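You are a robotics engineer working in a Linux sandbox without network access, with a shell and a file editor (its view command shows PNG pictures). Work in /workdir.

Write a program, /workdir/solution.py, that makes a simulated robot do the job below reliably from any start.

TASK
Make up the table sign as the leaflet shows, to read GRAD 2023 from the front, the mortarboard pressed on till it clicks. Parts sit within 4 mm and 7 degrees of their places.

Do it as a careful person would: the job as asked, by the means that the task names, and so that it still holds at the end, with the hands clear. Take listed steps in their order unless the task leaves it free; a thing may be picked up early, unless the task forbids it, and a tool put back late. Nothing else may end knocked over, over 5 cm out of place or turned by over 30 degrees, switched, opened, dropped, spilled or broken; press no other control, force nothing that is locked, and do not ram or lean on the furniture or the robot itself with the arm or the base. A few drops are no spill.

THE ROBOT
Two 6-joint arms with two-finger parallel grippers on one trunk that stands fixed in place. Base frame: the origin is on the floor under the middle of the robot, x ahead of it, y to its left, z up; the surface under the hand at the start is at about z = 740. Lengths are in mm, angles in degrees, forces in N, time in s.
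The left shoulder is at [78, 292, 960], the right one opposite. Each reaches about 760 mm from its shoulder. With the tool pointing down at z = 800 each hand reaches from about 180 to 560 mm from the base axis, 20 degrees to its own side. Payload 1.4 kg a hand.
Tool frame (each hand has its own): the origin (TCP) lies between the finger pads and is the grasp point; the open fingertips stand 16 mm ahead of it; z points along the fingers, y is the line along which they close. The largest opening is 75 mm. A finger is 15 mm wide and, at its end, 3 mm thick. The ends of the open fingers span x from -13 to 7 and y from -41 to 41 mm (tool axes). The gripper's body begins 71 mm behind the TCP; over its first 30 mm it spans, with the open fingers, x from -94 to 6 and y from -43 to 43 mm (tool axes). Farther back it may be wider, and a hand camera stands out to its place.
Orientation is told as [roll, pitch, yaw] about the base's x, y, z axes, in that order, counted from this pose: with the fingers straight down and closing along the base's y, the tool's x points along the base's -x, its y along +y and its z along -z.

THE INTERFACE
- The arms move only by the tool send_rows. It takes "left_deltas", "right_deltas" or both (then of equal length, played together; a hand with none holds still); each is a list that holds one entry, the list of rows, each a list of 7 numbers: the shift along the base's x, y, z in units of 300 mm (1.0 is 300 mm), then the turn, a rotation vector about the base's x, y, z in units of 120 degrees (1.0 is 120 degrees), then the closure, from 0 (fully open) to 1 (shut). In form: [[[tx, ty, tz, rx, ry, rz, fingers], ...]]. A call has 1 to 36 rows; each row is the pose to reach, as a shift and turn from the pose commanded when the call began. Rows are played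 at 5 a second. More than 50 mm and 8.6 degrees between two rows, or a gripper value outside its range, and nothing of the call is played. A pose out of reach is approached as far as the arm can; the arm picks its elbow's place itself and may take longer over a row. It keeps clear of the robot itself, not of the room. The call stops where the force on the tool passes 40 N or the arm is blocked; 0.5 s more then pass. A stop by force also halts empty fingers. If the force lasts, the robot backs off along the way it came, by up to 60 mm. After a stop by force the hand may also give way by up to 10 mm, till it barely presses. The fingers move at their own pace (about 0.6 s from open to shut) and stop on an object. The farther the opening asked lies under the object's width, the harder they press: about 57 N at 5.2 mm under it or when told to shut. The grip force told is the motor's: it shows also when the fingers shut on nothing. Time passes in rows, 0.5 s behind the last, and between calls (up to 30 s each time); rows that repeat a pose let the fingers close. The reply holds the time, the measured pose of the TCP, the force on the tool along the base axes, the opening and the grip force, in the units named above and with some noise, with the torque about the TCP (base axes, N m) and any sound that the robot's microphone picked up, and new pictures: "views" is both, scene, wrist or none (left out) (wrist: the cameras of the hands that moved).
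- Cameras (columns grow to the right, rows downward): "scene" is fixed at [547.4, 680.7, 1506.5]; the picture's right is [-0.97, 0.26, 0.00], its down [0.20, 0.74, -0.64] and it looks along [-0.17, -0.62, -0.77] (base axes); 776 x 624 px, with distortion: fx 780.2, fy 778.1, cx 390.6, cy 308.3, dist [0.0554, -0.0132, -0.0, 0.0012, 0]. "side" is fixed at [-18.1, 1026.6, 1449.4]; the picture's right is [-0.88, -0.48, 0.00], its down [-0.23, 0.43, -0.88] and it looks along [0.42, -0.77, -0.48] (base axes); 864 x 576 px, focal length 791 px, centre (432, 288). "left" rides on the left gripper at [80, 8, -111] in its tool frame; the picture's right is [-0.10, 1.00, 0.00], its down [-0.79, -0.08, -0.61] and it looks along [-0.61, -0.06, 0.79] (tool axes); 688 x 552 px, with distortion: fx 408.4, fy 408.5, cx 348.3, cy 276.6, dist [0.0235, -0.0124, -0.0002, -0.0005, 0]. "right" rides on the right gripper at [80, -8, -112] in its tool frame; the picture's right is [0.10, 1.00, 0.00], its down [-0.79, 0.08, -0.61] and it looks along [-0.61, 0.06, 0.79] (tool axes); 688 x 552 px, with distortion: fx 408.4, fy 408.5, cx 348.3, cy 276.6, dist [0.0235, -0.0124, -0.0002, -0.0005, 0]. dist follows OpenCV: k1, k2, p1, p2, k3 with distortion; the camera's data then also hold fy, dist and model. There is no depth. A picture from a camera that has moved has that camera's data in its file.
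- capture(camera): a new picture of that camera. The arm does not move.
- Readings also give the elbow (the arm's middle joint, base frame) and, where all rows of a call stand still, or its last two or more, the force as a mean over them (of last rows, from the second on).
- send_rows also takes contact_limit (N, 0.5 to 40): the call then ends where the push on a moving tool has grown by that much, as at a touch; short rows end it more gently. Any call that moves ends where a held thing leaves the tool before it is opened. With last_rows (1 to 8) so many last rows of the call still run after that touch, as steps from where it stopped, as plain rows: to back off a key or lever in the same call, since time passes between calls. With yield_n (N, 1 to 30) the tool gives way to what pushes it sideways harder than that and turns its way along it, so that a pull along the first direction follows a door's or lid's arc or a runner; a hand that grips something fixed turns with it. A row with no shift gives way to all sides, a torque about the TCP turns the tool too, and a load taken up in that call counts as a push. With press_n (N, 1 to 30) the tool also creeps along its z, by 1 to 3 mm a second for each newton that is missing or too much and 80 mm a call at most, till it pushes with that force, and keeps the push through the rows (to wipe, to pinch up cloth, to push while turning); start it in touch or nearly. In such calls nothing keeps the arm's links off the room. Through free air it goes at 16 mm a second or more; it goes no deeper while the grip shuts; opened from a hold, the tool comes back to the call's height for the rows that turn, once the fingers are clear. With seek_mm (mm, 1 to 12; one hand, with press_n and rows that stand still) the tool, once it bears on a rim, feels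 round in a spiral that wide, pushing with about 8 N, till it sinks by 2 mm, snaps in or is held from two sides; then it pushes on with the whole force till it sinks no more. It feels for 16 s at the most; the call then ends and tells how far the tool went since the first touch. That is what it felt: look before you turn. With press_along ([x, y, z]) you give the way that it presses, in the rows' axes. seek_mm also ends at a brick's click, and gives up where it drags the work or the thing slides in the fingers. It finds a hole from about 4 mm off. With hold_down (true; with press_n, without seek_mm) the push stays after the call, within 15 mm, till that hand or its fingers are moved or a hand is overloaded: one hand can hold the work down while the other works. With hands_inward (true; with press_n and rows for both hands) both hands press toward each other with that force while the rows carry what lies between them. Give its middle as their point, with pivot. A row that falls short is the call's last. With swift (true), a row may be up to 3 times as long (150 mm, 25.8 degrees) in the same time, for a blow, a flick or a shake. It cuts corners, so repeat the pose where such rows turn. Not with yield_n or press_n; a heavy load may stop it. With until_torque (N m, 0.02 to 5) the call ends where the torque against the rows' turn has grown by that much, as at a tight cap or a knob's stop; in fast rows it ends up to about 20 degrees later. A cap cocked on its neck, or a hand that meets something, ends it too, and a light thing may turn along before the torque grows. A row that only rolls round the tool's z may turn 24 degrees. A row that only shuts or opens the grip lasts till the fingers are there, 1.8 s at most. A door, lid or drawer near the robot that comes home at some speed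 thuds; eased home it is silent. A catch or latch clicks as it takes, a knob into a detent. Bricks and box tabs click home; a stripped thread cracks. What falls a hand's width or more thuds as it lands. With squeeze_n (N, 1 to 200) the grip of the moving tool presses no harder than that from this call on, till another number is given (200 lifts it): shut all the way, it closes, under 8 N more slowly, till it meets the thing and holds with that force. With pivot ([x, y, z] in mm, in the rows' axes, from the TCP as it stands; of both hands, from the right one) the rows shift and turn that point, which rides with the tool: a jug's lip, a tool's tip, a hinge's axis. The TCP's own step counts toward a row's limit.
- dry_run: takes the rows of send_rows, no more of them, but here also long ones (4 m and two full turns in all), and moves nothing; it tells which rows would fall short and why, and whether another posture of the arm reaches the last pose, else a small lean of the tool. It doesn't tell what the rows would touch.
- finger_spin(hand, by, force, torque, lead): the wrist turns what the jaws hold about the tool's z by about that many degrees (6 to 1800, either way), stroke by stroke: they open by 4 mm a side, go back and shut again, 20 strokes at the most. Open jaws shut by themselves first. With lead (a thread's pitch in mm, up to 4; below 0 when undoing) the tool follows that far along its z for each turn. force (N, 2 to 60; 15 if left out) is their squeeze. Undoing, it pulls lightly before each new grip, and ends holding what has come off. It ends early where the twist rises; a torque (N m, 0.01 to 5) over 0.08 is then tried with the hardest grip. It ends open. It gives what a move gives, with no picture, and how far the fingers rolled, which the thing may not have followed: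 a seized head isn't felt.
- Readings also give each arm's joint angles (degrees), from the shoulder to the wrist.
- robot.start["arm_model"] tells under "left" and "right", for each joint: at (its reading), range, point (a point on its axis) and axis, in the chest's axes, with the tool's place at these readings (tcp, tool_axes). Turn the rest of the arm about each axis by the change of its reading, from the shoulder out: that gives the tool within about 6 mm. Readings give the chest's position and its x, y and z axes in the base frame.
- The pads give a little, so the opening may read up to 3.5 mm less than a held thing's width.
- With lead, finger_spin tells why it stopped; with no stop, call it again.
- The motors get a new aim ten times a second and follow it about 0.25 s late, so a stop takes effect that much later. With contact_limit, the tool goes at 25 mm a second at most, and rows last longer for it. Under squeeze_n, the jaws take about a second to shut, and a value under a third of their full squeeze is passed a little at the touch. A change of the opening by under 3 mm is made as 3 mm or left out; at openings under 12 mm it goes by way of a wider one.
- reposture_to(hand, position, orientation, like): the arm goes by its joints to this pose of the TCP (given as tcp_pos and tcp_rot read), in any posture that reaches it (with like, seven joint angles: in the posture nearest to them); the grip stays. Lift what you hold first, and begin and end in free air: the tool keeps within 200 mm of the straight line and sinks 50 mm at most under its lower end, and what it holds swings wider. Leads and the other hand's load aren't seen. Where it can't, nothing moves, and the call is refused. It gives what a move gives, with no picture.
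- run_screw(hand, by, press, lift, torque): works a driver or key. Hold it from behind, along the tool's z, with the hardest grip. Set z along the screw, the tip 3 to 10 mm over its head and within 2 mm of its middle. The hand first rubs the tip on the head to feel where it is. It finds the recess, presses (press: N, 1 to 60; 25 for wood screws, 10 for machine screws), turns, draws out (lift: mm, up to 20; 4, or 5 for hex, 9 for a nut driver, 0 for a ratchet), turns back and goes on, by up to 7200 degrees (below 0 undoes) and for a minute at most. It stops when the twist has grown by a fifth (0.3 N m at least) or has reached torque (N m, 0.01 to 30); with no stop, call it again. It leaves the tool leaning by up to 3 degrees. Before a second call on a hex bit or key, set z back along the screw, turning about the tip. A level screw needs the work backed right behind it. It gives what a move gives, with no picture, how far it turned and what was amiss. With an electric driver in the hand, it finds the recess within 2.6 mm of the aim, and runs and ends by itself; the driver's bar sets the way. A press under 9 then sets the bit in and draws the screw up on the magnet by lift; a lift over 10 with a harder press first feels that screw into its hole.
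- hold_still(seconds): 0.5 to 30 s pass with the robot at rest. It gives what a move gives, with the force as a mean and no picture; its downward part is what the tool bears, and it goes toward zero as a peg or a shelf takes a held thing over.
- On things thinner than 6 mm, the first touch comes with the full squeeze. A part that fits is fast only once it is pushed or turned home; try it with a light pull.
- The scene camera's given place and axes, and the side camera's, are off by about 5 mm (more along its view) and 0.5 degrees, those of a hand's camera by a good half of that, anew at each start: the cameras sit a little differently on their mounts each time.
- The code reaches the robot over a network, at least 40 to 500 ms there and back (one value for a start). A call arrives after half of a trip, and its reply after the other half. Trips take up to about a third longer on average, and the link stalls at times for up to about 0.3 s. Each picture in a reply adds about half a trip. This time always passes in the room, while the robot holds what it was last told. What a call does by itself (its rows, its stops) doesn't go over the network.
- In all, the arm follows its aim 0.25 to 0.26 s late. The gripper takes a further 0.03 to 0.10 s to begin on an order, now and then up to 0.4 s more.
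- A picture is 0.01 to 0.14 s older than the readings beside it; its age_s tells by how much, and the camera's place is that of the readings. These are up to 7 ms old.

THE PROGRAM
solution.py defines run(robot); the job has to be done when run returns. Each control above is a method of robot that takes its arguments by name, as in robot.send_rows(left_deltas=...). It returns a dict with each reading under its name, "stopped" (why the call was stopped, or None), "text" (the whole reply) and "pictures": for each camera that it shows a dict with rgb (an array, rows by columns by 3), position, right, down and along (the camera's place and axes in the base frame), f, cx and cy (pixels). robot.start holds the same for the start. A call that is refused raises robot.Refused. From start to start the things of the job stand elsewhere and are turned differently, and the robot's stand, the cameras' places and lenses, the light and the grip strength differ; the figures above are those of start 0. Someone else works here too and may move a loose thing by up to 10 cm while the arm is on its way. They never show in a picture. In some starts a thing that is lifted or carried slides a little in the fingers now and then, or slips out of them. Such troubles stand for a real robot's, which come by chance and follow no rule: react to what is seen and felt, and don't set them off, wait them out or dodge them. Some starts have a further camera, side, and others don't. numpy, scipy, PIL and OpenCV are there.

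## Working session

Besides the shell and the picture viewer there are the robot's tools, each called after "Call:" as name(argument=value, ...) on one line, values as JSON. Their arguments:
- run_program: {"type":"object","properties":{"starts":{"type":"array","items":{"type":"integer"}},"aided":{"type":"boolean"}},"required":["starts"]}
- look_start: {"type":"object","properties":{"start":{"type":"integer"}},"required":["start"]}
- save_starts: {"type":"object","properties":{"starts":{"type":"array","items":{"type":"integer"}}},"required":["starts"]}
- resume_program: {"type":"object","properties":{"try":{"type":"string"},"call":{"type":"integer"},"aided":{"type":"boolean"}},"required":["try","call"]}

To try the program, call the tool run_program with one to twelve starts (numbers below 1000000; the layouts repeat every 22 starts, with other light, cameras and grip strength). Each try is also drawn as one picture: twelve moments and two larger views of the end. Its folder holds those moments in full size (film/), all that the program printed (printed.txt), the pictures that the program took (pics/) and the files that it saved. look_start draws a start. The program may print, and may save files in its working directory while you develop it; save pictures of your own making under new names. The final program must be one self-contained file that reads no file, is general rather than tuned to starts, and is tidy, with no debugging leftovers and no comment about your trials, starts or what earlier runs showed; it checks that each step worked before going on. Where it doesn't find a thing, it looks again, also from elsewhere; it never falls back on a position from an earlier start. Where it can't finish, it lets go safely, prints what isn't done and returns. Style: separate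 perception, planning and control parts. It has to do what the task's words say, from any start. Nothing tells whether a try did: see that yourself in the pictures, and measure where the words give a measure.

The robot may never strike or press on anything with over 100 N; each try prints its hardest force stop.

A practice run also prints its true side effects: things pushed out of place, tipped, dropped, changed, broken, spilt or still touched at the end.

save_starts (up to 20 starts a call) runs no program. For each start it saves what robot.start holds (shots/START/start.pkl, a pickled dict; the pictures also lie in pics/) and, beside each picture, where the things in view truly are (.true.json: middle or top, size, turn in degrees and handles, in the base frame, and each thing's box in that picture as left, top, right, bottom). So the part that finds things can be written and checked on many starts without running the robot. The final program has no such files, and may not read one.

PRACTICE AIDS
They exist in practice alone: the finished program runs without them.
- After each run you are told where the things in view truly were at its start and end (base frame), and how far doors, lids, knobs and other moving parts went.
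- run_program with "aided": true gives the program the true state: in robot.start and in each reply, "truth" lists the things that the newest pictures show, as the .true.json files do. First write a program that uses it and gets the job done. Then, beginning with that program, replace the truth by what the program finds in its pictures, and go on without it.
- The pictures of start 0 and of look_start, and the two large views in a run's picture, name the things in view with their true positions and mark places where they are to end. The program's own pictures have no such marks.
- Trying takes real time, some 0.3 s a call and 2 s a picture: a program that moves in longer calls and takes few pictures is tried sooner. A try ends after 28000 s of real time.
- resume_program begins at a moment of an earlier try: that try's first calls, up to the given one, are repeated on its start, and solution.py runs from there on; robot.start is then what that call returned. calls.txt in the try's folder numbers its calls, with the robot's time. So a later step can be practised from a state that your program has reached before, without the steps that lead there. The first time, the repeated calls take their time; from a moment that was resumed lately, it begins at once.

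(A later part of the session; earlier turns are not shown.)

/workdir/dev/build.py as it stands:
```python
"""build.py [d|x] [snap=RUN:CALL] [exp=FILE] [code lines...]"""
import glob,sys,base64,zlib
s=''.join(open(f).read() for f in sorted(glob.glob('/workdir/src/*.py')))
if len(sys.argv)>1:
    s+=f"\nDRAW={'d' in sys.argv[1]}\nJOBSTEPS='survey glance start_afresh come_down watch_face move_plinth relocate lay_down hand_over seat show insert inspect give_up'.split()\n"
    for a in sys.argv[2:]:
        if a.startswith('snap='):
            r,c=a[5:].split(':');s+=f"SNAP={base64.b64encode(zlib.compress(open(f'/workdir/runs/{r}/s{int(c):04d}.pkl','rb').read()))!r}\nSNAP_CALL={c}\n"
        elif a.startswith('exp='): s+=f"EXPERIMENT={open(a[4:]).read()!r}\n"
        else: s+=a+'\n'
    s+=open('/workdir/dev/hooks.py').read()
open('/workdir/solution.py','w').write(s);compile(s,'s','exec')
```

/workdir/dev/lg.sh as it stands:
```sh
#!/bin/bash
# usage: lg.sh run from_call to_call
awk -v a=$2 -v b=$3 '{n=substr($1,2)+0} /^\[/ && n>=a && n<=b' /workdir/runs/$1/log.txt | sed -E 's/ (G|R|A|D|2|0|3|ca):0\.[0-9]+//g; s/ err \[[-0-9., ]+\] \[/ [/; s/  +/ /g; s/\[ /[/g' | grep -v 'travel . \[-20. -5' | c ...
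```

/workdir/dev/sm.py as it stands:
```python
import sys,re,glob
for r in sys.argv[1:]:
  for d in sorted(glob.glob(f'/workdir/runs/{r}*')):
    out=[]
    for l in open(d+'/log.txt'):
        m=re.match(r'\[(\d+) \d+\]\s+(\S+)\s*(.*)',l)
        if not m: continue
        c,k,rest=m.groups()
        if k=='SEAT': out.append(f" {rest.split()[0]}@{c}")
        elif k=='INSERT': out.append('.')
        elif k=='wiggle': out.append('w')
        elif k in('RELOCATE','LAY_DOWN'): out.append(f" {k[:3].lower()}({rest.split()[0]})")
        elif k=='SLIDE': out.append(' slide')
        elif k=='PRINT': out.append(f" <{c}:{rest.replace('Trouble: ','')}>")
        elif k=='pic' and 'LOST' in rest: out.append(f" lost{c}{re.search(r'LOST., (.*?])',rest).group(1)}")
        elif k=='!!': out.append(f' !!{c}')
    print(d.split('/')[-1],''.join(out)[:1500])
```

View /workdir/runs/039_start296/film.png

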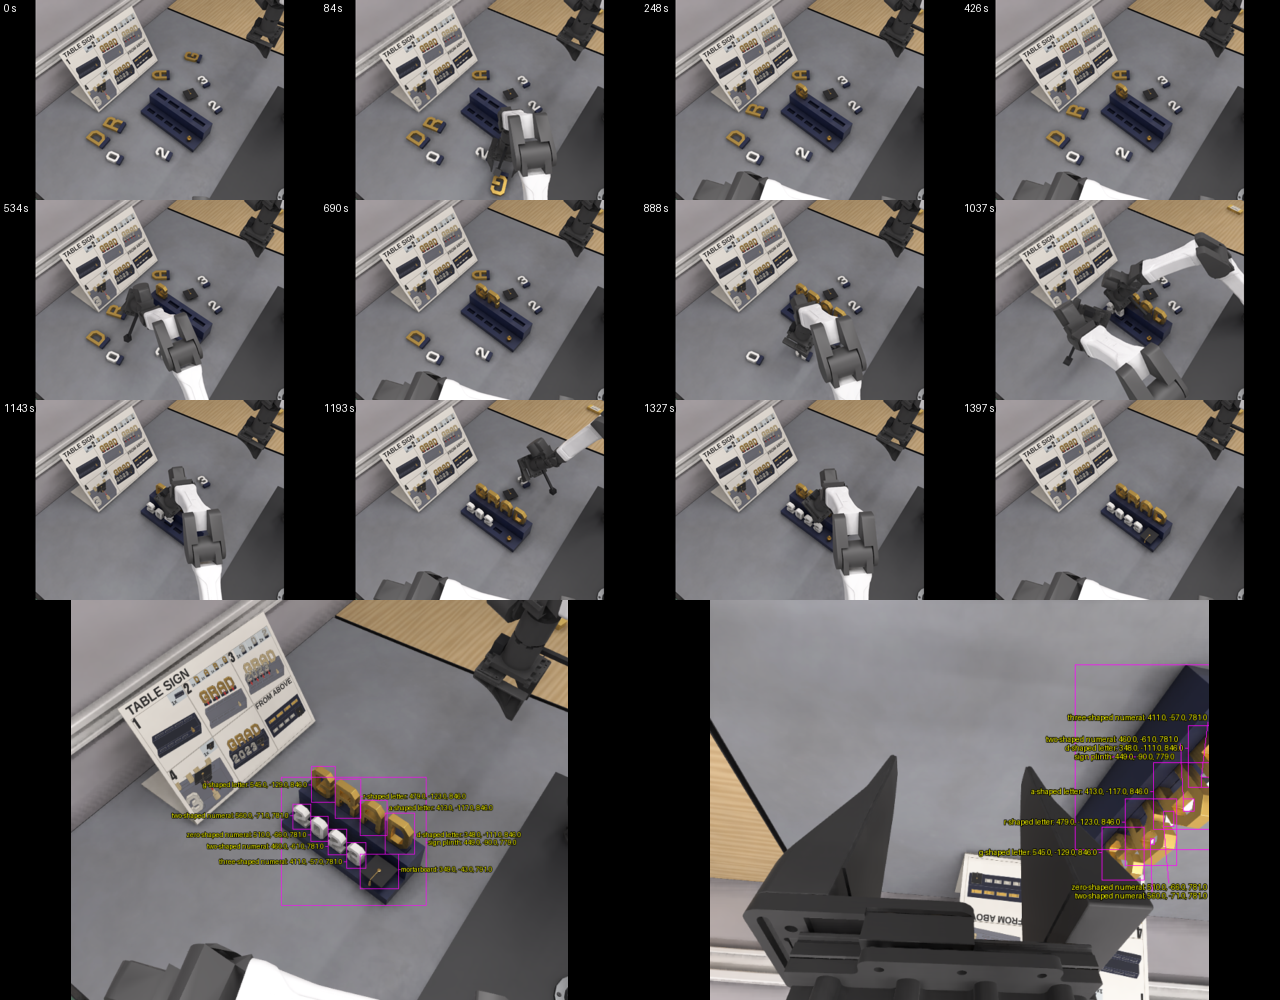

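View /workdir/runs/039_start293/film.png

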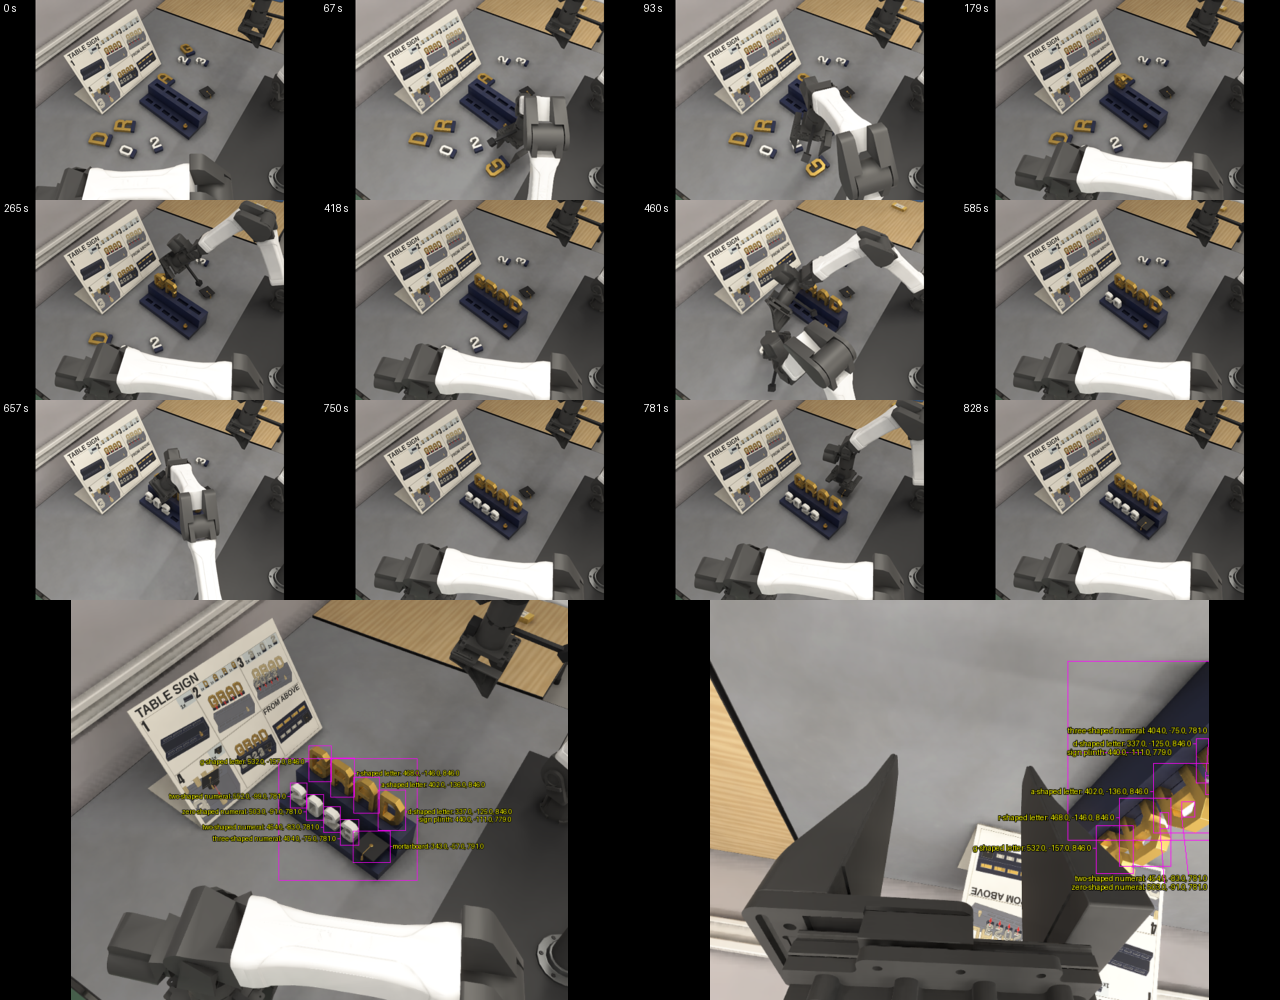

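```bash
cd /workdir && python3 dev/build.py d "CALL_CAP=1400" "CPU_CAP=700" && cat src/g_plans.py
```

```text
# ======================================================================================
# Planning: the moves of the job
# ======================================================================================

HOVER = 55.0
LEAST_ROOM = 4.0
LEAST_GAP = 1.5
STAND_OFF = 50.0
DROP = 2.0
FIRM_PUSH = 25.0

Reach = collections.namedtuple("Reach", "merit hand grasp")
Handover = collections.namedtuple("Handover", "merit q grasp")
Place = collections.namedtuple("Place", "merit pose tool leads_on")
Pull = collections.namedtuple("Pull", "merit reach way")
Slide = collections.namedtuple("Slide", "merit reach goal in_the_way")


def best_first(options):
    return sorted(options, key=lambda option: -option.merit)


def nominal_room(hand, tools):
    return joint_room(joint_angles(hand, tools))


def room_to_come_down(hand, tools):
    return np.minimum(nominal_room(hand, tools), nominal_room(hand, shift(z=HOVER) @ tools))


def reach_merits(room, cost):
    return np.where(room > LEAST_ROOM, np.minimum(room, 20) - cost, -np.inf)


def sign_at(T, steps):
    """The bodies of the plinth at a pose, with the parts of so many steps in their seats."""
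    return [(shape_of("plinth"), T)] + [(shape_of(kind), T @ seat) for kind, seat in SEATS[:steps]]


def sweep(start, goal):
    """The poses through which a thing passes as it slides to a goal."""
    distance, angle = apart(goal, start)
    shares = np.linspace(0, 1, int(max(distance / 20, angle / 6)) + 2)
    return np.array([between(start, goal, share) for share in shares])


def grasp_gaps(bodies, T, grasps):
    """The clearance of each grasp on a thing at T, as the hand comes down on it."""
    gaps = np.zeros(len(grasps))
    for opening in {grasp.opening for grasp in grasps}:
        which = [i for i, grasp in enumerate(grasps) if grasp.opening == opening]
        tools = np.array([shift(z=z) @ T @ grasps[i].local for i in which for z in (0, 18, 45)])
        gaps[which] = gripper_gaps(bodies, tools, opening).reshape(-1, 3).min(1)
    return gaps


@functools.lru_cache(None)
def free_seating_grasps(step):
    """The seating grasps for a step that keep clear of the sign as it stands by then."""
    kind, seat = SEATS[step]
    grasps = seating_grasps(kind)
    gaps = grasp_gaps(sign_at(np.eye(4), step), seat, grasps)
    return [grasp for grasp, gap in zip(grasps, gaps) if gap > 3]


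@functools.lru_cache(None)
def meeting_poses(hand):
    """Easy poses of a tool in the room between the arms, with their joint readings."""
    random = np.random.default_rng(1)
    tools = np.tile(np.eye(4), (80000, 1, 1))
    tools[:, :3, :3] = Rotation.from_quat(random.standard_normal((len(tools), 4))).as_matrix()
    tools[:, :3, 3] = random.uniform((260, -300, 820), (580, 300, 980), (len(tools), 3))
    qs = joint_angles(hand, tools)
    easy = (joint_room(qs) > 12) & (tools[:, 2, 2] < 0.1)
    return tools[easy], qs[easy]


class Planner:
    """Chooses grasps, handovers, places and viewpoints for the world as it is believed to be."""

    def __init__(self, world):
        self.world, self.arms, self.random = world, world.arms, np.random.default_rng(2)
        # How much chance is mixed into the merits, so that what keeps failing is tried another way.
        self.unrest = 0.0

    def _shaken(self, merits):
        return self.random.normal(merits, self.unrest)

    def load(self, hand):
        part = self.world.held(hand)
        return part and Load(part.shape, part.local)

    def space(self, hand, opening):
        """The room that a hand has now. Till the plinth is found, it may stand anywhere."""
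        bodies = (self.world.bodies([self.world.held(hand)])
                  + swollen(self.arms[other(hand)].bodies(), ARM_BERTH))
        if not self.world.plinth.known:
            top = TABLE_Z + self.world.whole("plinth").high[2]
            bodies.append(block((*TABLE_AREA[0], 0), (*TABLE_AREA[1], top)))
        return Space(self.arms[hand], bodies, opening, self.load(hand))

    def route(self, hand, q, opening):
        if not joint_room(q) > 0:
            return None
        return self.space(hand, opening).route(q, self.random)

    def room_below(self, hand):
        """How far a hand can go straight down with what it holds."""
        arm, drops = self.arms[hand], np.arange(0, 400, 2.0)
        qs = arm.angles(np.array([shift(z=-drop) @ arm.pose for drop in drops]))
        free = joint_room(qs) > 0
        space = Space(arm, self.world.bodies([self.world.held(hand)]), arm.opening, self.load(hand))
        free[free] = space.gaps(qs[free]) > DROP
        return drops[max(free.argmin() - 1, 0)]

    # ----- Grasps

    def reaches(self, shape, T, grasps, bodies, hands=HANDS, leeway=0.0):
        """The ways, best first, in which a hand can come down on a thing at T among some bodies."""
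        tools = T @ np.array([grasp.local for grasp in grasps])
        found = []
        for hand in hands:
            arm = self.arms[hand]
            low, high = (arm.angles(shift(z=z) @ tools) for z in (0, HOVER))
            room = np.minimum(joint_room(low), joint_room(high)) + leeway
            easy = room > LEAST_ROOM
            if easy.any():
                gaps = np.minimum(*(link_gaps(bodies, arm.frames(q[easy])) for q in (low, high)))
                room[easy] = np.minimum(room[easy], LEAST_ROOM + gaps + leeway)
            found += [Reach(merit, hand, grasp) for grasp, merit
                      in zip(grasps, reach_merits(room, [grasp.cost for grasp in grasps]))
                      if merit > -np.inf]
        gaps = grasp_gaps([(shape, T)] + FIXTURES, T, [reach.grasp for reach in found])
        found = [reach for reach, gap in zip(found, gaps) if gap > LEAST_GAP]
        gaps = grasp_gaps(bodies, T, [reach.grasp for reach in found])
        return best_first(reach._replace(merit=self._shaken(reach.merit + min(gap, 10)))
                          for reach, gap in zip(found, gaps) if gap > LEAST_GAP)

    def picks(self, part):
        return self.reaches(part.shape, part.pose, picking_grasps(part.kind),
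                            self.world.bodies([part]))

    def widened(self, part, reach):
        """A reach with the fingers wide open, if there is room for that."""
        wide = reach.grasp._replace(opening=min(reach.grasp.width + 22, FULL_OPENING))
        roomy = self.reaches(part.shape, part.pose, [wide], swollen(self.world.bodies([part]), 2),
                             [reach.hand], leeway=2.5)
        return roomy[0] if roomy else reach

    def still_free(self, thing, planned, reach):
        """Whether a reach that was planned for a thing at one pose does for it as it lies now."""
        return (thing.known and is_near(thing.pose, planned, 25, 15)
                and bool(self.reaches(thing.shape, thing.pose, [reach.grasp],
                                      self.world.bodies([thing]), [reach.hand], leeway=2.5)))

    def can_seat(self, step, hand, grasp):
        """Whether a hand can set the part that it holds in its seat without a new grasp."""
        closing = X if KINDS[step] == "cap" else Y
        return (abs(grasp.local[:3, 1] @ closing) > 0.9
                and bool(self.seatings(step, self.world.plinth.pose, [grasp], [hand])))

    def seatings(self, step, plinth, grasps=None, hands=HANDS):
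        """The ways to set the part of a step in its seat, with the plinth at a pose."""
        kind, seat = SEATS[step]
        bodies = sign_at(plinth, step) + self.world.bodies(self.world.things)
        found = self.reaches(shape_of(kind), plinth @ seat, grasps or free_seating_grasps(step),
                             bodies, hands)
        return [reach for reach in found if kind != "cap" or self._can_press(reach, plinth @ seat)]

    def _can_press(self, reach, T):
        """Whether the aim that presses a part at T home keeps to the joints' range and off the
        robot's body."""
        hand, grasp = reach.hand, reach.grasp
        q = self.arms[hand].angles(T @ grasp.local)
        q = q + joint_leads(hand, q, inverse(grasp.local)[:3, 3], -FIRM_PUSH * Z)
        return (joint_room(q) > 0
                and gripper_gaps(FIXTURES[1:], tool_pose(hand, q[None]), grasp.width)[0] > -8)

    @staticmethod
    def deliveries(kind, picks, seatings):
        """The picks, best first, that lead to a seating at once or by way of the other hand."""
        found = []
        for pick in picks:
            direct = [seating.merit + 10 for seating in seatings
                      if seating.hand == pick.hand and seating.grasp is pick.grasp]
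            far_from_top = (pick.grasp.local[2, 2] > 0.6 if kind == "cap" else
                            apply(pick.grasp.local, 9 * Z)[2] < 2 * FOOT)
            passed = [seating.merit for seating in seatings
                      if seating.hand != pick.hand and far_from_top]
            if direct + passed:
                found.append(pick._replace(merit=pick.merit + max(direct + passed)))
        return best_first(found)

    def delivery(self, part, step):
        """The best pick from which a part gets to its seat, or None."""
        seatings = self.seatings(step, self.world.plinth.pose)
        found = []
        for pick in self.deliveries(part.kind, self.picks(part), seatings)[:16]:
            if any(s.hand == pick.hand and s.grasp is pick.grasp for s in seatings):
                return pick
            handover = self.handover(part, pick.hand, pick.grasp, seatings)
            if handover is not None:
                found.append(pick._replace(merit=pick.merit + handover.merit))
            if len(found) == 5:
                break
        return max(found, key=lambda pick: pick.merit, default=None)

    # ----- Passing a part from hand to hand

    def handover(self, part, giver, held, seatings):
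        """The best way for the other hand to take a part over with a seating grasp, or None."""
        taker = other(giver)
        bodies = self.world.bodies([part])
        tools, qs = meeting_poses(giver)
        poses = tools @ inverse(held.local)
        middles = apply(poses, part.shape.centre[None])
        below = middles * (1, 1, 0) + (TABLE_Z + 20) * Z
        large = self.world.bodies(self.world.parts) + FIXTURES[1:]
        safety = 0.2 * gaps_to(large, below, 40.0) - 0.04 * (middles[:, 0, 2] - TABLE_Z)
        found = []
        for seating in [seating for seating in seatings if seating.hand == taker][:5]:
            grasp = seating.grasp
            way_in = np.array([grasp.local @ shift(z=-back) for back in (0, 15, 30, STAND_OFF)])
            if gripper_gaps([(gripper_shape(held.opening), held.local)], way_in,
                            grasp.opening).min() < 8:
                continue
            taking = joint_angles(taker, poses @ grasp.local)
            room = np.minimum(joint_room(qs), joint_room(taking))
            travel = abs(qs - PARKED).sum(1) + abs(np.nan_to_num(taking) - PARKED).sum(1)
            merits = self._shaken(np.minimum(room, 25) + safety - 0.01 * travel + seating.merit)
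            order = np.argsort(-np.where(room > 10, merits, -np.inf))[:min(60, np.sum(room > 10))]
            for chunk in np.array_split(order, 4) if len(order) >= 4 else ():
                i = next((i for i in chunk[self._can_meet(
                    giver, tools[chunk], held, poses[chunk] @ grasp.local, grasp, bodies)]), None)
                if i is not None:
                    found.append(Handover(merits[i], self.arms[giver].angles(tools[i]), grasp))
                    break
        return max(found, key=lambda handover: handover.merit, default=None)

    def _can_meet(self, giver, giving, held, taking, grasp, bodies):
        """Which pairs of tool poses leave both hands room to come and go."""
        free = np.ones(len(giving), bool)
        for hand, tools, opening in ((giver, giving, held.opening),
                                     (other(giver), taking, grasp.opening)):
            parked = swollen(self.arms[other(hand)].bodies(PARKED), ARM_BERTH + 10)
            space = Space(self.arms[hand], bodies + parked, opening)
            for back in (0, STAND_OFF):
                qs = self.arms[hand].angles(tools @ shift(z=-back))
                free &= joint_room(qs) > 6
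                if free.any():
                    free[free] = space.gaps(qs[free]) > 25
        return free

    # ----- Setting a part down in a better place

    def resting_place(self, part, step, hand, grasp, slide=None):
        """The best place to lay a part that is held with this grasp, or None.

        If it can't be laid flat, it is set down at a tilt and left to settle.
        """
        fallback = None
        for tilt in (0, 20, -20, 40, -40, 60, -60):
            as_if = grasp._replace(local=grasp.local @ shift(z=9) @ rot_y(tilt) @ shift(z=-9))
            place = self._flat_place(part, step, hand, as_if, slide)
            if place is not None:
                lowest = part.shape.lowest(place.tool @ inverse(grasp.local))
                place = place._replace(merit=place.merit - abs(tilt),
                                       tool=shift(z=max(TABLE_Z - lowest, 0) + DROP) @ place.tool)
                if place.leads_on and abs(tilt) < 45:
                    return place
                fallback = fallback or place
        return fallback

    def _flat_place(self, part, step, hand, grasp, slide):
        plinth = self.world.plinth.pose
        way = sweep(plinth, slide.goal) if slide else [plinth]
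        loose = self.world.bodies([part, self.world.plinth])
        taken = loose + [(self.world.plinth.shape, T) for T in way] + FIXTURES[1:]
        spots = lattice((250, -450, 0), (610, 450, 0), 30)
        free = gaps_to(taken, spots[:, None] + (TABLE_Z + 8) * Z, part.shape.radius)
        spots, free = spots[free > 12], free[free > 12]
        turns = np.array([part.shape.resting(rot_z(angle) @ rest) for rest in part.shape.rests
                          if (rest @ grasp.local)[2, 2] < -0.5 for angle in range(0, 360, 20)])
        if not len(turns):
            return None
        poses = np.tile(turns, (len(spots), 1, 1))
        poses[:, :3, 3] += np.repeat(spots, len(turns), axis=0)
        room = room_to_come_down(hand, poses @ grasp.local)
        merits = (reach_merits(room - 4, 0) + 0.2 * np.repeat(np.minimum(free, 40), len(turns))
                  - 0.01 * np.linalg.norm(poses[:, :3, 3] - part.pose[:3, 3], axis=1)
                  - apply(poses, part.shape.centre[None])[:, 0, 2] + TABLE_Z + 4)
        poses, merits = poses[merits > -np.inf], merits[merits > -np.inf]
        if not len(poses):
            return None

        seatings = self.seatings(step, way[-1])
        grasps = [g for g in picking_grasps(part.kind) if (turns @ g.local)[:, 2, 2].min() < -0.6]
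        onward = self.deliveries(part.kind, [Reach(-g.cost, h, g) for g in grasps for h in HANDS],
                                 seatings)
        stopover = -100 - 0.1 * np.linalg.norm(poses[:, :2, 3] - (350, 0), axis=1)
        merits = merits + np.max([stopover] + [pick.merit + reach_merits(
            nominal_room(pick.hand, poses @ pick.grasp.local) - 4, 0) for pick in onward[:40]], 0)
        order = np.argsort(-merits)
        fallback = None
        for i in np.r_[order[:10], order[10:600:10]]:
            if self.reaches(part.shape, shift(z=DROP) @ poses[i], [grasp],
                            self.world.bodies([part]), [hand]):
                picks = self.reaches(part.shape, poses[i], grasps, loose + sign_at(way[-1], step))
                place = Place(merits[i], poses[i], poses[i] @ grasp.local,
                              bool(self.deliveries(part.kind, picks, seatings)))
                if place.leads_on:
                    return place
                fallback = fallback or place
        return fallback

    def relocation(self, part, step, slide=None):
        """The best pick for laying a part in a better place, or None."""
        picks = self.picks(part)
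        found = []
        for pick in picks[:3] + picks[3::max(len(picks) // 12, 1)]:
            place = self.resting_place(part, step, pick.hand, pick.grasp, slide)
            if place is not None:
                found.append(pick._replace(merit=pick.merit + place.merit + 100 * place.leads_on))
            if sum(pick.merit > 100 for pick in found) == 3:
                break
        return max(found, key=lambda pick: pick.merit, default=None)

    def pull(self, part):
        """The best way to draw a part that no hand can take into the open, or None."""
        bodies, grasps = self.world.bodies([part]), touches(part.shape, part.pose)
        found = []
        for reach in self.reaches(part.shape, part.pose, grasps, bodies)[:5]:
            arm = self.arms[reach.hand]
            for length, angle in itertools.product((40, 70, 100), range(0, 360, 20)):
                way = apply(rot_z(angle), length * X)
                poses = sweep(part.pose, shift(*way) @ part.pose)
                gaps = gaps_to(bodies + FIXTURES[1:], apply(poses, part.shape.hull))
                qs = arm.angles(poses @ reach.grasp.local)
                if (gaps.min() > min(gaps[0] - 1, 10) and joint_room(qs).min() > LEAST_ROOM
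                        and Space(arm, bodies, 0).gaps(qs).min() > 0):
                    far = np.linalg.norm(poses[-1, :2, 3] - (400, 220 * side_of(reach.hand)))
                    merit = reach.merit + 0.5 * min(gaps[-1], 40) - 0.15 * far
                    found.append(Pull(merit, reach, way))
        return max(found, key=lambda pull: pull.merit, default=None)

    # ----- Sliding the plinth to where the hands reach all its seats

    @staticmethod
    def seat_merits(poses, step):
        """How well each hand reaches a step's seat, for a stack of poses of the plinth."""
        merits = {hand: np.full(len(poses), -np.inf) for hand in HANDS}
        for grasp in free_seating_grasps(step):
            tools = poses @ SEATS[step][1] @ grasp.local
            cramped = tools[:, 0, 3] < 340
            cramped[cramped] = gripper_gaps(FIXTURES[1:], tools[cramped], grasp.opening) < 12
            for hand in HANDS:
                room = room_to_come_down(hand, tools) - 3 - 90 * cramped
                merits[hand] = np.maximum(merits[hand], reach_merits(room, 2 * grasp.cost))
        return merits

    def seats_in_reach(self, steps, plinth, spare=0.0):
        return all(max(self.seat_merits(plinth[None], step).values()) > spare
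                   and self.seatings(step, plinth) for step in steps)

    def slide(self, parts):
        """The best move of the plinth, given the parts that are left by step, or None."""
        plinth, leaflet = self.world.plinth, self.world.bodies(self.world.things)
        now = plinth.pose
        places = lattice((330, -100, -60), (470, 100, 60), 20)
        goals = rot_z(places[:, 2] + heading(now[:, 0]))
        goals[:, :3, 3] = np.c_[places[:, :2], np.full(len(places), now[2, 3])]
        distances = np.linalg.norm(goals[:, :3, 3] - now[:3, 3], axis=1)
        merits = -0.02 * distances - 0.06 * abs(places[:, 2])
        merits -= 100 * (gaps_to(FIXTURES[1:] + leaflet, apply(goals, plinth.shape.hull)) < 30)
        picks = {step: self.reaches(part.shape, part.pose, picking_grasps(part.kind), leaflet)
                 for step, part in parts.items() if part.known}
        for step in parts:
            by_hand = self.seat_merits(goals, step)
            either = np.maximum(*by_hand.values())
            takers = {other(pick.hand) for pick in picks.get(step, ()) if pick.merit > 15}
            merits = merits + 0.4 * np.max([either - 12] + [by_hand[hand] for hand in takers], 0)

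        reaches = self.reaches(plinth.shape, now, sliding_grasps(), self.world.bodies([plinth]))
        holds = [merit + reach_merits(nominal_room(hand, goals @ grasp.local) - 4, 0)
                 for merit, hand, grasp in reaches]
        holds = np.reshape(holds, (-1, len(goals)))
        merits += 0.3 * (holds.max(0, initial=-np.inf) - 45)
        bother = {step: 4 if self.picks(parts[step]) else 40 for step in picks}
        best = Slide(-np.inf, None, None, None)
        for i in np.argsort(-merits)[:min(np.sum(merits > -50), 150)]:
            way, reach = sweep(now, goals[i]), reaches[holds[:, i].argmax()]
            if merits[i] > best.merit and self._can_slide(reach, way):
                in_the_way = [step for step in picks
                              if self._in_the_way(parts[step], step, picks[step], way)]
                merit = merits[i] - sum(bother[step] for step in in_the_way)
                if merit > best.merit and self.seats_in_reach(parts, goals[i], 3):
                    best = Slide(merit, reach, goals[i], in_the_way)
        return best if best.reach else None

    def _can_slide(self, reach, way):
        plinth, arm = self.world.plinth, self.arms[reach.hand]
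        fixed = self.world.bodies(self.world.things)
        gaps = gaps_to(fixed + FIXTURES[1:], apply(way, plinth.shape.hull))
        qs = arm.angles(way @ reach.grasp.local)
        return (gaps.min() > min(gaps[0] - 1, 25) and joint_room(qs).min() > LEAST_ROOM
                and Space(arm, fixed, reach.grasp.opening).gaps(qs).min() > 25)

    def _in_the_way(self, part, step, picks, way):
        """Whether the plinth would run into a part, or the sign would hem it in."""
        gaps = gaps_to([(self.world.plinth.shape, np.eye(4))],
                       apply(inverse(way) @ part.pose, part.shape.hull))
        grasps = [pick.grasp for pick in picks[:12]]
        return (gaps.min() < min(gaps[0] - 1, 20)
                or not np.any(grasp_gaps(sign_at(way[-1], step), part.pose, grasps) > 8))

    # ----- Viewpoints

    def viewpoints(self, hand, target, distance, facing=None, watched=None):
        """Joint readings, best first, from which a hand's camera sees a point well.

        With facing, the point lies on a flat thing with that normal, to be seen from either side.
        """
        arm, count = self.arms[hand], 6000
        mount = self.world.cameras[hand].local
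        yaw, pitch, roll = self.random.uniform((-150, -30, -50), (150, 65, 50), (count, 3)).T
        tools = rot_z(yaw) @ rot_y(-pitch) @ rot_x(roll) @ DOWN
        spots = self.random.uniform((-0.3, -0.4, 1), (0.3, -0.18, 1), (count, 3))
        depths = self.random.uniform(0.9, 1.9, count)
        spots = apply(mount, spots * distance * depths[:, None])
        tools[:, :3, 3] = target - (tools[:, :3, :3] @ spots[..., None])[..., 0]
        eyes = apply(tools, mount[None, :3, 3])[:, 0]
        sights = unit(eyes - target)
        qs = joint_angles(hand, tools)
        merits = (reach_merits(joint_room(qs) - 4, 12 * depths)
                  - 0.02 * abs(np.nan_to_num(qs) - arm.q).sum(1))
        if facing is None:
            merits += 20 * np.minimum(sights[:, 2], 0.85)
        else:
            merits += 50 * np.minimum(abs(sights @ facing), 0.7) - 20 * abs(sights[:, 2] - 0.5)
            merits[abs(sights @ facing) < 0.35] = -np.inf
        merits[tools[:, 2, 3] < TABLE_Z + 80] = -np.inf
        order = np.argsort(-merits)[:np.sum(merits > -np.inf)]
        screens = filled(self.world.bodies([watched])) + self.arms[other(hand)].bodies()
        lines = target + np.linspace(0.15, 0.9, 16)[:, None] * (eyes[order] - target)[:, None]
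        order = order[gaps_to(screens, lines) > 10]
        space = self.space(hand, FULL_OPENING)
        for first in range(0, len(order), 50):
            qs = arm.angles(tools[order[first:first + 50]])
            qs = qs[joint_room(qs) > LEAST_ROOM]
            yield from qs[space.gaps(qs) > 32] if len(qs) else ()
```

Call:
run_program(starts=[296,293,286])

```text
start 296: the program ran to its end; ended at 881 s after 443 calls; force stops 0; side effects: none; picture: runs/040_start296/film.png
truly, at the start (base frame, mm): sign plinth middle [449.0, -90.0, 779.0], turned 175.0 degrees; g-shaped letter middle [598.0, -482.0, 748.0], turned -75.0 degrees; r-shaped letter middle [651.0, 70.0, 748.0], turned -79.0 degrees; a-shaped letter middle [660.0, -280.0, 748.0], turned -53.0 degrees; d-shaped letter middle [660.0, 161.0, 748.0], turned -87.0 degrees; two-shaped numeral middle [347.0, -262.0, 748.0], turned -108.0 degrees; zero-shaped numeral middle [547.0, 185.0, 748.0], turned -78.0 degrees; two-shaped numeral middle [399.0, 59.0, 748.0], turned -82.0 degrees; three-shaped numeral middle [466.0, -365.0, 748.0], turned -113.0 degrees; mortarboard middle [474.0, -257.0, 751.0], turned 59.0 degrees
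truly, at the end (base frame, mm): sign plinth middle [449.0, -90.0, 779.0], turned 175.0 degrees; g-shaped letter middle [545.0, -129.0, 846.0], turned 175.0 degrees; r-shaped letter middle [479.0, -123.0, 846.0], turned 175.0 degrees; a-shaped letter middle [413.0, -117.0, 846.0], turned 174.0 degrees; d-shaped letter middle [347.0, -111.0, 846.0], turned 175.0 degrees; two-shaped numeral middle [461.0, -61.0, 781.0], turned 175.0 degrees; zero-shaped numeral middle [511.0, -66.0, 781.0], turned 175.0 degrees; two-shaped numeral middle [560.0, -71.0, 781.0], turned 174.0 degrees; three-shaped numeral middle [411.0, -57.0, 781.0], turned 175.0 degrees; mortarboard middle [349.0, -43.0, 791.0], turned 175.0 degrees
The sign is made up.
calls 443 pics 184 clock 879 cpu 58

start 293: the program ran to its end; ended at 1192 s after 656 calls; force stops 0; side effects: none; picture: runs/040_start293/film.png
truly, at the start (base frame, mm): sign plinth middle [440.0, -111.0, 779.0], turned 171.0 degrees; g-shaped letter middle [590.0, -515.0, 748.0], turned -119.0 degrees; r-shaped letter middle [567.0, 63.0, 748.0], turned -62.0 degrees; a-shaped letter middle [570.0, -263.0, 748.0], turned -100.0 degrees; d-shaped letter middle [611.0, 168.0, 748.0], turned -68.0 degrees; two-shaped numeral middle [563.0, -434.0, 748.0], turned -86.0 degrees; zero-shaped numeral middle [482.0, 153.0, 748.0], turned -79.0 degrees; two-shaped numeral middle [405.0, 66.0, 748.0], turned -123.0 degrees; three-shaped numeral middle [478.0, -475.0, 748.0], turned -85.0 degrees; mortarboard middle [356.0, -292.0, 751.0], turned -114.0 degrees
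truly, at the end (base frame, mm): sign plinth middle [440.0, -111.0, 779.0], turned 171.0 degrees; g-shaped letter middle [533.0, -157.0, 846.0], turned 171.0 degrees; r-shaped letter middle [468.0, -147.0, 846.0], turned 171.0 degrees; a-shaped letter middle [402.0, -136.0, 846.0], turned 171.0 degrees; d-shaped letter middle [337.0, -125.0, 846.0], turned 171.0 degrees; two-shaped numeral middle [453.0, -83.0, 781.0], turned 171.0 degrees; zero-shaped numeral middle [503.0, -91.0, 781.0], turned 171.0 degrees; two-shaped numeral middle [552.0, -99.0, 781.0], turned 171.0 degrees; three-shaped numeral middle [404.0, -75.0, 781.0], turned 171.0 degrees; mortarboard middle [343.0, -57.0, 791.0], turned 171.0 degrees
Trouble: the right hand is held up
Trouble: the 2 isn't where it should be
Trouble: the 2 isn't where it should be
Trouble: the 2 isn't where it should be
Trouble: the left hand is held up
Trouble: the 3 slipped from the left hand
Trouble: the 3 isn't where it was
Trouble: the 3 isn't where it was
Trouble: the 3 isn't where it was
Trouble: the 3 isn't where it was
Trouble: the 3 isn't where it was
Trouble: the 3 isn't where it was
Trouble: the 3 isn't where it was
Trouble: the 3 isn't where it was
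Trouble: the 3 isn't where it was
Trouble: the 3 isn't where it was
Trouble: the 3 isn't where it was
The sign is made up.
calls 656 pics 284 clock 1191 cpu 105

start 286: the program ran to its end; ended at 870 s after 521 calls; force stops 0; side effects: none; picture: runs/040_start286/film.png
truly, at the start (base frame, mm): sign plinth middle [482.0, 68.0, 779.0], turned -13.0 degrees; g-shaped letter middle [671.0, -337.0, 748.0], turned -71.0 degrees; r-shaped letter middle [591.0, 206.0, 748.0], turned -89.0 degrees; a-shaped letter middle [563.0, -223.0, 748.0], turned -84.0 degrees; d-shaped letter middle [630.0, 311.0, 748.0], turned -104.0 degrees; two-shaped numeral middle [575.0, -154.0, 748.0], turned -87.0 degrees; zero-shaped numeral middle [441.0, 313.0, 748.0], turned -62.0 degrees; two-shaped numeral middle [471.0, 231.0, 748.0], turned -109.0 degrees; three-shaped numeral middle [358.0, -300.0, 748.0], turned -63.0 degrees; mortarboard middle [516.0, -76.0, 751.0], turned 167.0 degrees
truly, at the end (base frame, mm): sign plinth middle [361.0, 46.0, 779.0], turned 47.0 degrees; g-shaped letter middle [271.0, -5.0, 846.0], turned 47.0 degrees; r-shaped letter middle [317.0, 43.0, 846.0], turned 47.0 degrees; a-shaped letter middle [362.0, 91.0, 846.0], turned 47.0 degrees; d-shaped letter middle [407.0, 139.0, 846.0], turned 47.0 degrees; two-shaped numeral middle [377.0, 20.0, 781.0], turned 47.0 degrees; zero-shaped numeral middle [342.0, -17.0, 781.0], turned 47.0 degrees; two-shaped numeral middle [308.0, -54.0, 781.0], turned 47.0 degrees; three-shaped numeral middle [411.0, 56.0, 781.0], turned 47.0 degrees; mortarboard middle [460.0, 96.0, 791.0], turned 47.0 degrees
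The sign is made up.
calls 521 pics 210 clock 870 cpu 77
```

```bash
cd /workdir && python3 dev/sm.py 040 | cut -c1-900; dev/lg.sh 040_start293 20 110 190
```

```text
040_start286  slide G@57. R@103. A@151. D@197. 2@248.w.w.w.w 0@336.w. 2@401. 3@448.w rel(cap) lay(cap) cap@499. <521:The sign is made up.>
040_start293  rel(G) lay(G) <30:the right hand is held up> G@62.w. R@121. A@166. D@219.w <259:the 2 isn't where it should be> <267:the 2 isn't where it should be> <275:the 2 isn't where it should be> lay(2) <282:the left hand is held up> 2@321. 0@371.w 2@420. 3@472 !!474 <474:the 3 slipped from the left hand> <482:the 3 isn't where it was> <489:the 3 isn't where it was> <500:the 3 isn't where it was> <507:the 3 isn't where it was> <514:the 3 isn't where it was> <525:the 3 isn't where it was> <532:the 3 isn't where it was> <539:the 3 isn't where it was> <550:the 3 isn't where it was> <557:the 3 isn't where it was> <565:the 3 isn't where it was> 3@586.w rel(cap) lay(cap) cap@633. <656:The sign is made up.>
040_start296  rel(G) lay(G) G@61. R@107. A@151. D@196.. 2@250. 0@294.w 2@346. 3@390. cap@421. <443:The sign is made up.>
[20 38] glide r 3.0 err [-1.3 -0.3 -1.3 -0.2 0.2 -0.1] F [-0.6 1. 1.5] w 75.1
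[21 39] glide r 1.9 err [-0.9 -0.2 -1.1 -0.1 0.1 -0.1] F [-3.3 1.5 0.4] w 75.1
[22 41] grip r 52.0 51.1 True moved [0.8 0.1 0.3 0.1 0. 0.2]
[23 43] glide r 55.0 err [-2.4 0.7 -3.9 0.3 0.7 0. ] F [0.5 -0.2 -1.3] w 51.1
[24 43] pic 12 right G*:0.85 Gheld[-1. -0.2 -0. -0.5 0.5 -0.6] 0.1s
[24 43] LAY_DOWN G 0 
[25 49] travel r [57. 27. 115. 12. 83. -8.] [267.7 54.6 824.7]
[26 51] glide r 63.8 err [-0.1 2. 4.8 0.9 -0.3 0.4] F [-0.4 -0.4 2.9] w 51.1
[27 53] glide r 5.2 err [0.7 2.5 4.6 0.7 -0.2 -0.2] F [-2.3 -2. 4.7] w 51.1
[28 54] glide r 5.3 err [1.5 4.2 4.7 0.8 -0.2 0.1] F [-1.8 -1.7 4.5] w 51.1
[29 56] glide r 6.5 err [1.5 4.7 4.5 0.9 -0.2 0.1] F [-0.4 -2.6 5.6] w 51.1
[30 57] glide r 6.7 err [1.7 4.7 4.4 0.9 -0.3 0.1] F [-0.3 -0.2 5.5] w 51.1
[30 57] PRINT Trouble: the right hand is held up
[33 62] glide r 55.0 err [0.2 0.8 -2.4 -0.4 0.3 0.2] F [-0.3 -0.7 -1.6] w 62.2
[34 62] pic 13 right G*:0.85 G[280.8 91.7 748.1]@-20 0.1s
[34 62] SURVEY
[36 67] pic 14 scene pl:0.84 0.2s
[37 67] pic 15 left 0.1s
[38 67] pic 16 right pl:0.81 0.2s
[38 67] COME_DOWN G left x[0, -2, 8]z[0.0, 1.0, 0.0]c+1o74 m29
[39 74] travel l [56. 25. 113. 41. 93. -56.] [271.5 60.1 815.8]
[40 74] pic 17 scene pl:0.81 0.2s
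[41 74] pic 18 left G*:0.86 G[280.8 91.9 748.2]@-20 0.1s
[42 76] glide l 36.4 err [-3.5 2. -1. 0.2 0.4 -0.3] F [-0.7 -0.3 0.3] w 75.1
[43 76] pic 19 left G*:0.83 G[280.8 91.8 748.1]@-20 0.1s
[44 78] glide l 4.1 err [-0.5 -0.8 -2.1 0.1 -0.1 -0.1] F [-1. 1.3 -0.4] w 75.1
[45 80] glide l 17.9 err [-0.4 -0.9 -0.3 0. 0.2 -0.2] F [-0.6 1. 1.2] w 75.1
[46 82] grip l 52.0 51.1 True moved [-0.1 0.5 -0.5 0. -0. -0.1]
[47 84] glide l 55.0 err [-0. 0.9 -2.7 0.4 0.3 0.1] F [-0.5 0. -2. ] w 51.1
[48 84] pic 20 left G*:0.73 pl:0.91 Gheld[0.8 0.2 0.2 -0.4 -0. -0.5] 0.1s
[48 84] HAND_OVER G y[-4, 0, 70]z[-0.5, -0.0, -0.87]c-1o30 m52
[49 91] travel l [-11. 38. 99. 52. 70. 69.] [417.6 273.4 820.8]
[50 91] pic 21 left G*:0.84 Gheld[0.5 0.2 0.7 -0.4 -0.1 -0.6] 0.1s
[52 99] travel r [49. 44. 110. -41. 85. 81.] [384.3 165.7 857.8]
[53 99] pic 22 right G*:0.69 Gheld[0.5 0.2 0.7 -0.6 -0.1 -0.6] 0.1s
[54 99] pic 23 left G*:0.83 Gheld[0.4 0.2 0.9 -0.5 -0.1 -0.6] 0.1s
[55 101] glide r 23.6 err [0.9 -0.2 -0.8 0.1 -0.1 -0. ] F [-2.3 -2.8 0.7] w 30.0
[56 101] pic 24 right G*:0.65 Gheld[0.5 0.2 0.9 -0.5 -0.2 -0.6] 0.2s
[57 103] glide r 27.3 err [-1.2 -0.6 -0.1 0.1 -0.1 0. ] F [-1.6 -2.1 0.4] w 30.0
[58 105] grip r 16.0 15.5 True moved [-0.2 0.5 -0.1 -0.1 -0. 0.1]
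[60 108] glide l 50.0 err [-1.4 -0.4 -2.6 -0.3 0.5 0.4] F [-0.5 -0.1 -1.8] w 74.0
[61 108] pic 25 left G*:0.84 Gheld[0.7 0.1 0. -0.8 -0.3 -0.1] 0.1s
[62 108] pic 26 right G*:0.71 Gheld[0.1 0.6 -1. -0.9 -0. -0. ] 0.1s
[62 108] SEAT G 0
[64 118] travel r [19. 38. 69. 50. 103. 27.] [531.7 -160.8 925.9]
[65 118] pic 27 right pl*:0.74 | MISS Gseat[0.9 -2.8 45.2 0.2 -0.2 0.1] 0.1s
[65 118] WATCH_FACE left G
[66 123] travel l [26. 28. 73. 35. 63. -41.] [517.8 21.8 1008.6]
[67 123] pic 28 left pl*:0.83 G*:0.81 Gseat[0.5 -2.7 45.7 0.1 -0.1 0.1] 0.2s
[68 123] pic 29 right pl*:0.83 G*:0.65 Gseat[0.4 -2.7 45.7 0.2 -0.1 0. ] 0.1s
[68 123] INSERT G 0 
[69 125] glide r 24.9 err [-0.5 0.9 -0.6 -0. 0.4 -0.1] F [-0.2 -0.2 0.8] w 15.2
[70 125] pic 30 right pl*:0.92 | MISS Gseat[1.2 -0.6 20. 0.1 -0.3 -0. ] 0.1s
[71 127] glide r 1.8 err [0.5 0.4 0.9 0.3 0. -0. ] F [0.8 1.4 0.7] w 15.2
[72 129] glide r 13.4 err [0.8 -0.5 12.3 0.1 -0.6 0.2] F [-0.5 0.7 7.3] w 15.2
[73 135] wiggle r moved [1.5 -0.2 -0.6 -0.6 -0.9 0.2] F [-2.8 -0.1 5.5]
[74 136] glide r 12.0 err [-1.5 0.8 -1.9 0.2 0.7 0. ] F [-0.8 0.6 -1.7] w 15.2
[75 138] glide r 5.0 err [-1.1 1. 0.5 -0. 0.2 0.1] F [-2.5 0. -1.4] w 15.2
[76 138] pic 31 left pl*:0.84 G*:0.78 Gseat[-2.2 -0.3 17.5 0.6 1.2 -0.2] 0.2s
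[77 138] pic 32 right pl*:0.90 | MISS Gseat[-1.9 -1.4 18.1 0.7 1.3 -0.3] 0.1s
[77 138] INSERT G 0 
[78 140] glide r 3.9 err [-1.1 0.6 -2.8 -0. 0.3 -0.2] F [-1.6 -1. -0.9] w 15.2
[79 141] glide r 3.1 err [0. -0.8 -1. 0.1 0.3 0.1] F [2.9 0.2 -1.3] w 15.2
[80 141] pic 33 right pl*:0.89 G*:0.61 Gseat[-0.3 2. 19.8 0.1 0.2 -0.1] 0.1s
[81 143] glide r 2.3 err [-0.8 -1.4 2. 0.1 0. -0.2] F [-3.5 -1.5 -1.6] w 15.2
[82 144] glide r 2.6 err [1.9 -0.5 0.9 0. -0.3 0. ] F [-1.5 -0.7 0. ] w 15.2
[83 146] glide r 2.1 err [-3.2 -0.3 -2. -0.3 0.6 0.1] F [-0.6 0. -0.7] w 15.2
[84 147] glide r 3.8 err [0.6 1.4 2.1 0.2 -0.1 -0.1] F [-1.3 -0.7 -0.7] w 15.2
[85 149] glide r 2.6 err [0.1 1.2 -1. 0. -0.1 0.3] F [-0.2 0. -0.6] w 15.2
[86 151] glide r 11.6 err [-0.4 0. -0.2 -0.1 0. -0. ] F [-0.1 0.4 1.7] w 15.2
[87 152] glide r 6.8 err [-0.2 -0.4 1.6 0.2 0.2 -0. ] F [-0.8 0.6 1.8] w 15.2
[89 156] glide r 55.0 err [1.2 0.2 -1. 0.1 -0.1 0. ] F [-0.7 0.4 -2.1] w 30.0
[90 156] pic 34 left pl*:0.86 G*:0.73 Gseat[0.1 0. 0.3 -0.4 -0.2 0.1] 0.2s
[91 156] pic 35 right pl*:0.87 G*:0.81 Gseat[0.2 0.3 0.4 0.1 -0.2 0.1] 0.1s
[91 156] SURVEY
[94 165] pic 36 scene pl:0.83 0.2s
[95 165] pic 37 left 0.1s
[96 165] pic 38 right pl:0.82 0.2s
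[96 165] COME_DOWN R left x[0, -5, 8]z[0.0, 0.77, 0.64]c-1o74 m29
[97 172] travel l [37. 54. 66. 39. 128. 56.] [532.6 39.9 815.1]
[98 172] pic 39 scene 0.2s
[99 172] pic 40 left R*:0.72 R[567.2 57.1 747.6]@-62 0.1s
[99 172] confirm R True
[100 175] glide l 37.3 err [0.5 -1.5 0.5 -0.1 -0.2 0.1] F [0.1 0.3 0.7] w 74.0
[101 175] pic 41 left R*:0.75 R[567.3 57.1 747.6]@-62 0.1s
[102 177] glide l 20.8 err [-0.4 -0.6 0.1 -0.1 -0.1 -0.1] F [0. 0.6 2.1] w 74.0
[103 179] grip l 52.0 51.1 True moved [0.1 0.6 -2. 0.3 0.1 0.3]
[104 181] glide l 55.0 err [-1.8 2.6 -4.1 0.6 0.7 -0.1] F [-0.6 0. -1.8] w 51.1
[105 181] pic 42 left R*:0.59 Rheld[-1.7 0.1 1.3 0.1 0.3 0.4] 0.1s
[105 181] HAND_OVER R y[-3, 0, 70]z[-0.34, -0.0, -0.94]c-1o30 m51
[106 187] travel l [13. -2. 143. -0. 48. -59.] [365.5 141.1 890.2]
[107 187] pic 43 left pl:0.80 | MISS Rheld[-1.7 0.1 1.3 0.1 0.3 0.4] 0.1s
[109 194] travel r [25. 34. 130. -59. 36. 64.] [369.4 14.2 906.4]
[110 194] pic 44 right R*:0.76 Rheld[-1.6 0.1 0.2 0. 0.3 0.5] 0.1s
```

```bash
cd /workdir && sed -n 40,175p runs/039_start296/calls.txt | cut -c1-110 | awk 'NR%1==0' | head -70; grep -n "def touches" -A22 src/f_space.py src/b_shapes.py
```

```text
40 83.8 s send_rows
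41 85.8 s send_rows
42 87.4 s send_rows
43 89.3 s send_rows
44 91.5 s send_rows
45 91.9 s capture
46 98.3 s send_rows
47 98.7 s capture
48 100.8 s send_rows
49 107.0 s send_rows
50 107.3 s capture
51 108.2 s capture
52 110.3 s send_rows
53 110.7 s capture
54 112.9 s send_rows
55 114.8 s send_rows
56 116.6 s send_rows
57 119.0 s send_rows
58 119.3 s capture
59 120.0 s capture
60 124.7 s send_rows
61 129.6 s send_rows
62 129.9 s capture
63 134.9 s send_rows
64 135.3 s capture
65 136.1 s capture
66 138.2 s send_rows
67 138.6 s capture
68 140.6 s send_rows
69 142.8 s send_rows
70 144.7 s send_rows
71 146.6 s send_rows
72 149.0 s send_rows
73 149.3 s capture
74 150.1 s capture
75 154.9 s send_rows
76 159.2 s send_rows
77 159.5 s capture
78 160.2 s capture
79 160.8 s capture
80 167.2 s send_rows
81 167.5 s capture
82 168.3 s capture
83 175.0 s send_rows
84 175.3 s capture
85 176.0 s capture
86 176.7 s capture
87 184.2 s send_rows
88 184.5 s capture
89 185.3 s capture
90 188.0 s send_rows
91 188.3 s capture
92 190.5 s send_rows
93 198.7 s send_rows
94 200.6 s send_rows
95 202.9 s send_rows
96 204.9 s send_rows
97 205.3 s capture
98 210.9 s send_rows
99 211.3 s capture
100 212.0 s capture
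101 212.6 s capture
102 219.9 s send_rows
103 220.3 s capture
104 221.1 s capture
105 224.1 s send_rows
106 224.4 s capture
107 226.6 s send_rows
108 234.7 s send_rows
109 236.6 s send_rows
src/f_space.py:221:def touches(shape, T):
src/f_space.py-222-    """The poses, as grasps, in which shut fingertips hover over the flat top of a thing at T."""
src/f_space.py-223-    points, normals = shape.surface
src/f_space.py-224-    tops = points[normals @ T[2, :3] > 0.9]
src/f_space.py-225-    placed = apply(T, tops)
src/f_space.py-226-    merits = placed[:, 2] - shape.distance(tops - 6 * T[2, :3]) - 0.02 * placed[:, 0]
src/f_space.py-227-    over = inverse(T) @ shift(*placed[merits.argmax()] + 8 * Z) if len(tops) else None
src/f_space.py-228-    return [Grasp(over @ rot_z(yaw) @ rot_y(-lean) @ DOWN @ rot_z(roll) @ shift(z=-16), 0.0, 0.0,
src/f_space.py-229-                  lean / 10)
src/f_space.py-230-            for yaw in range(-90, 91, 15) for lean in range(0, 61, 10) for roll in range(0, 360, 45)
src/f_space.py-231-            if over is not None]
```

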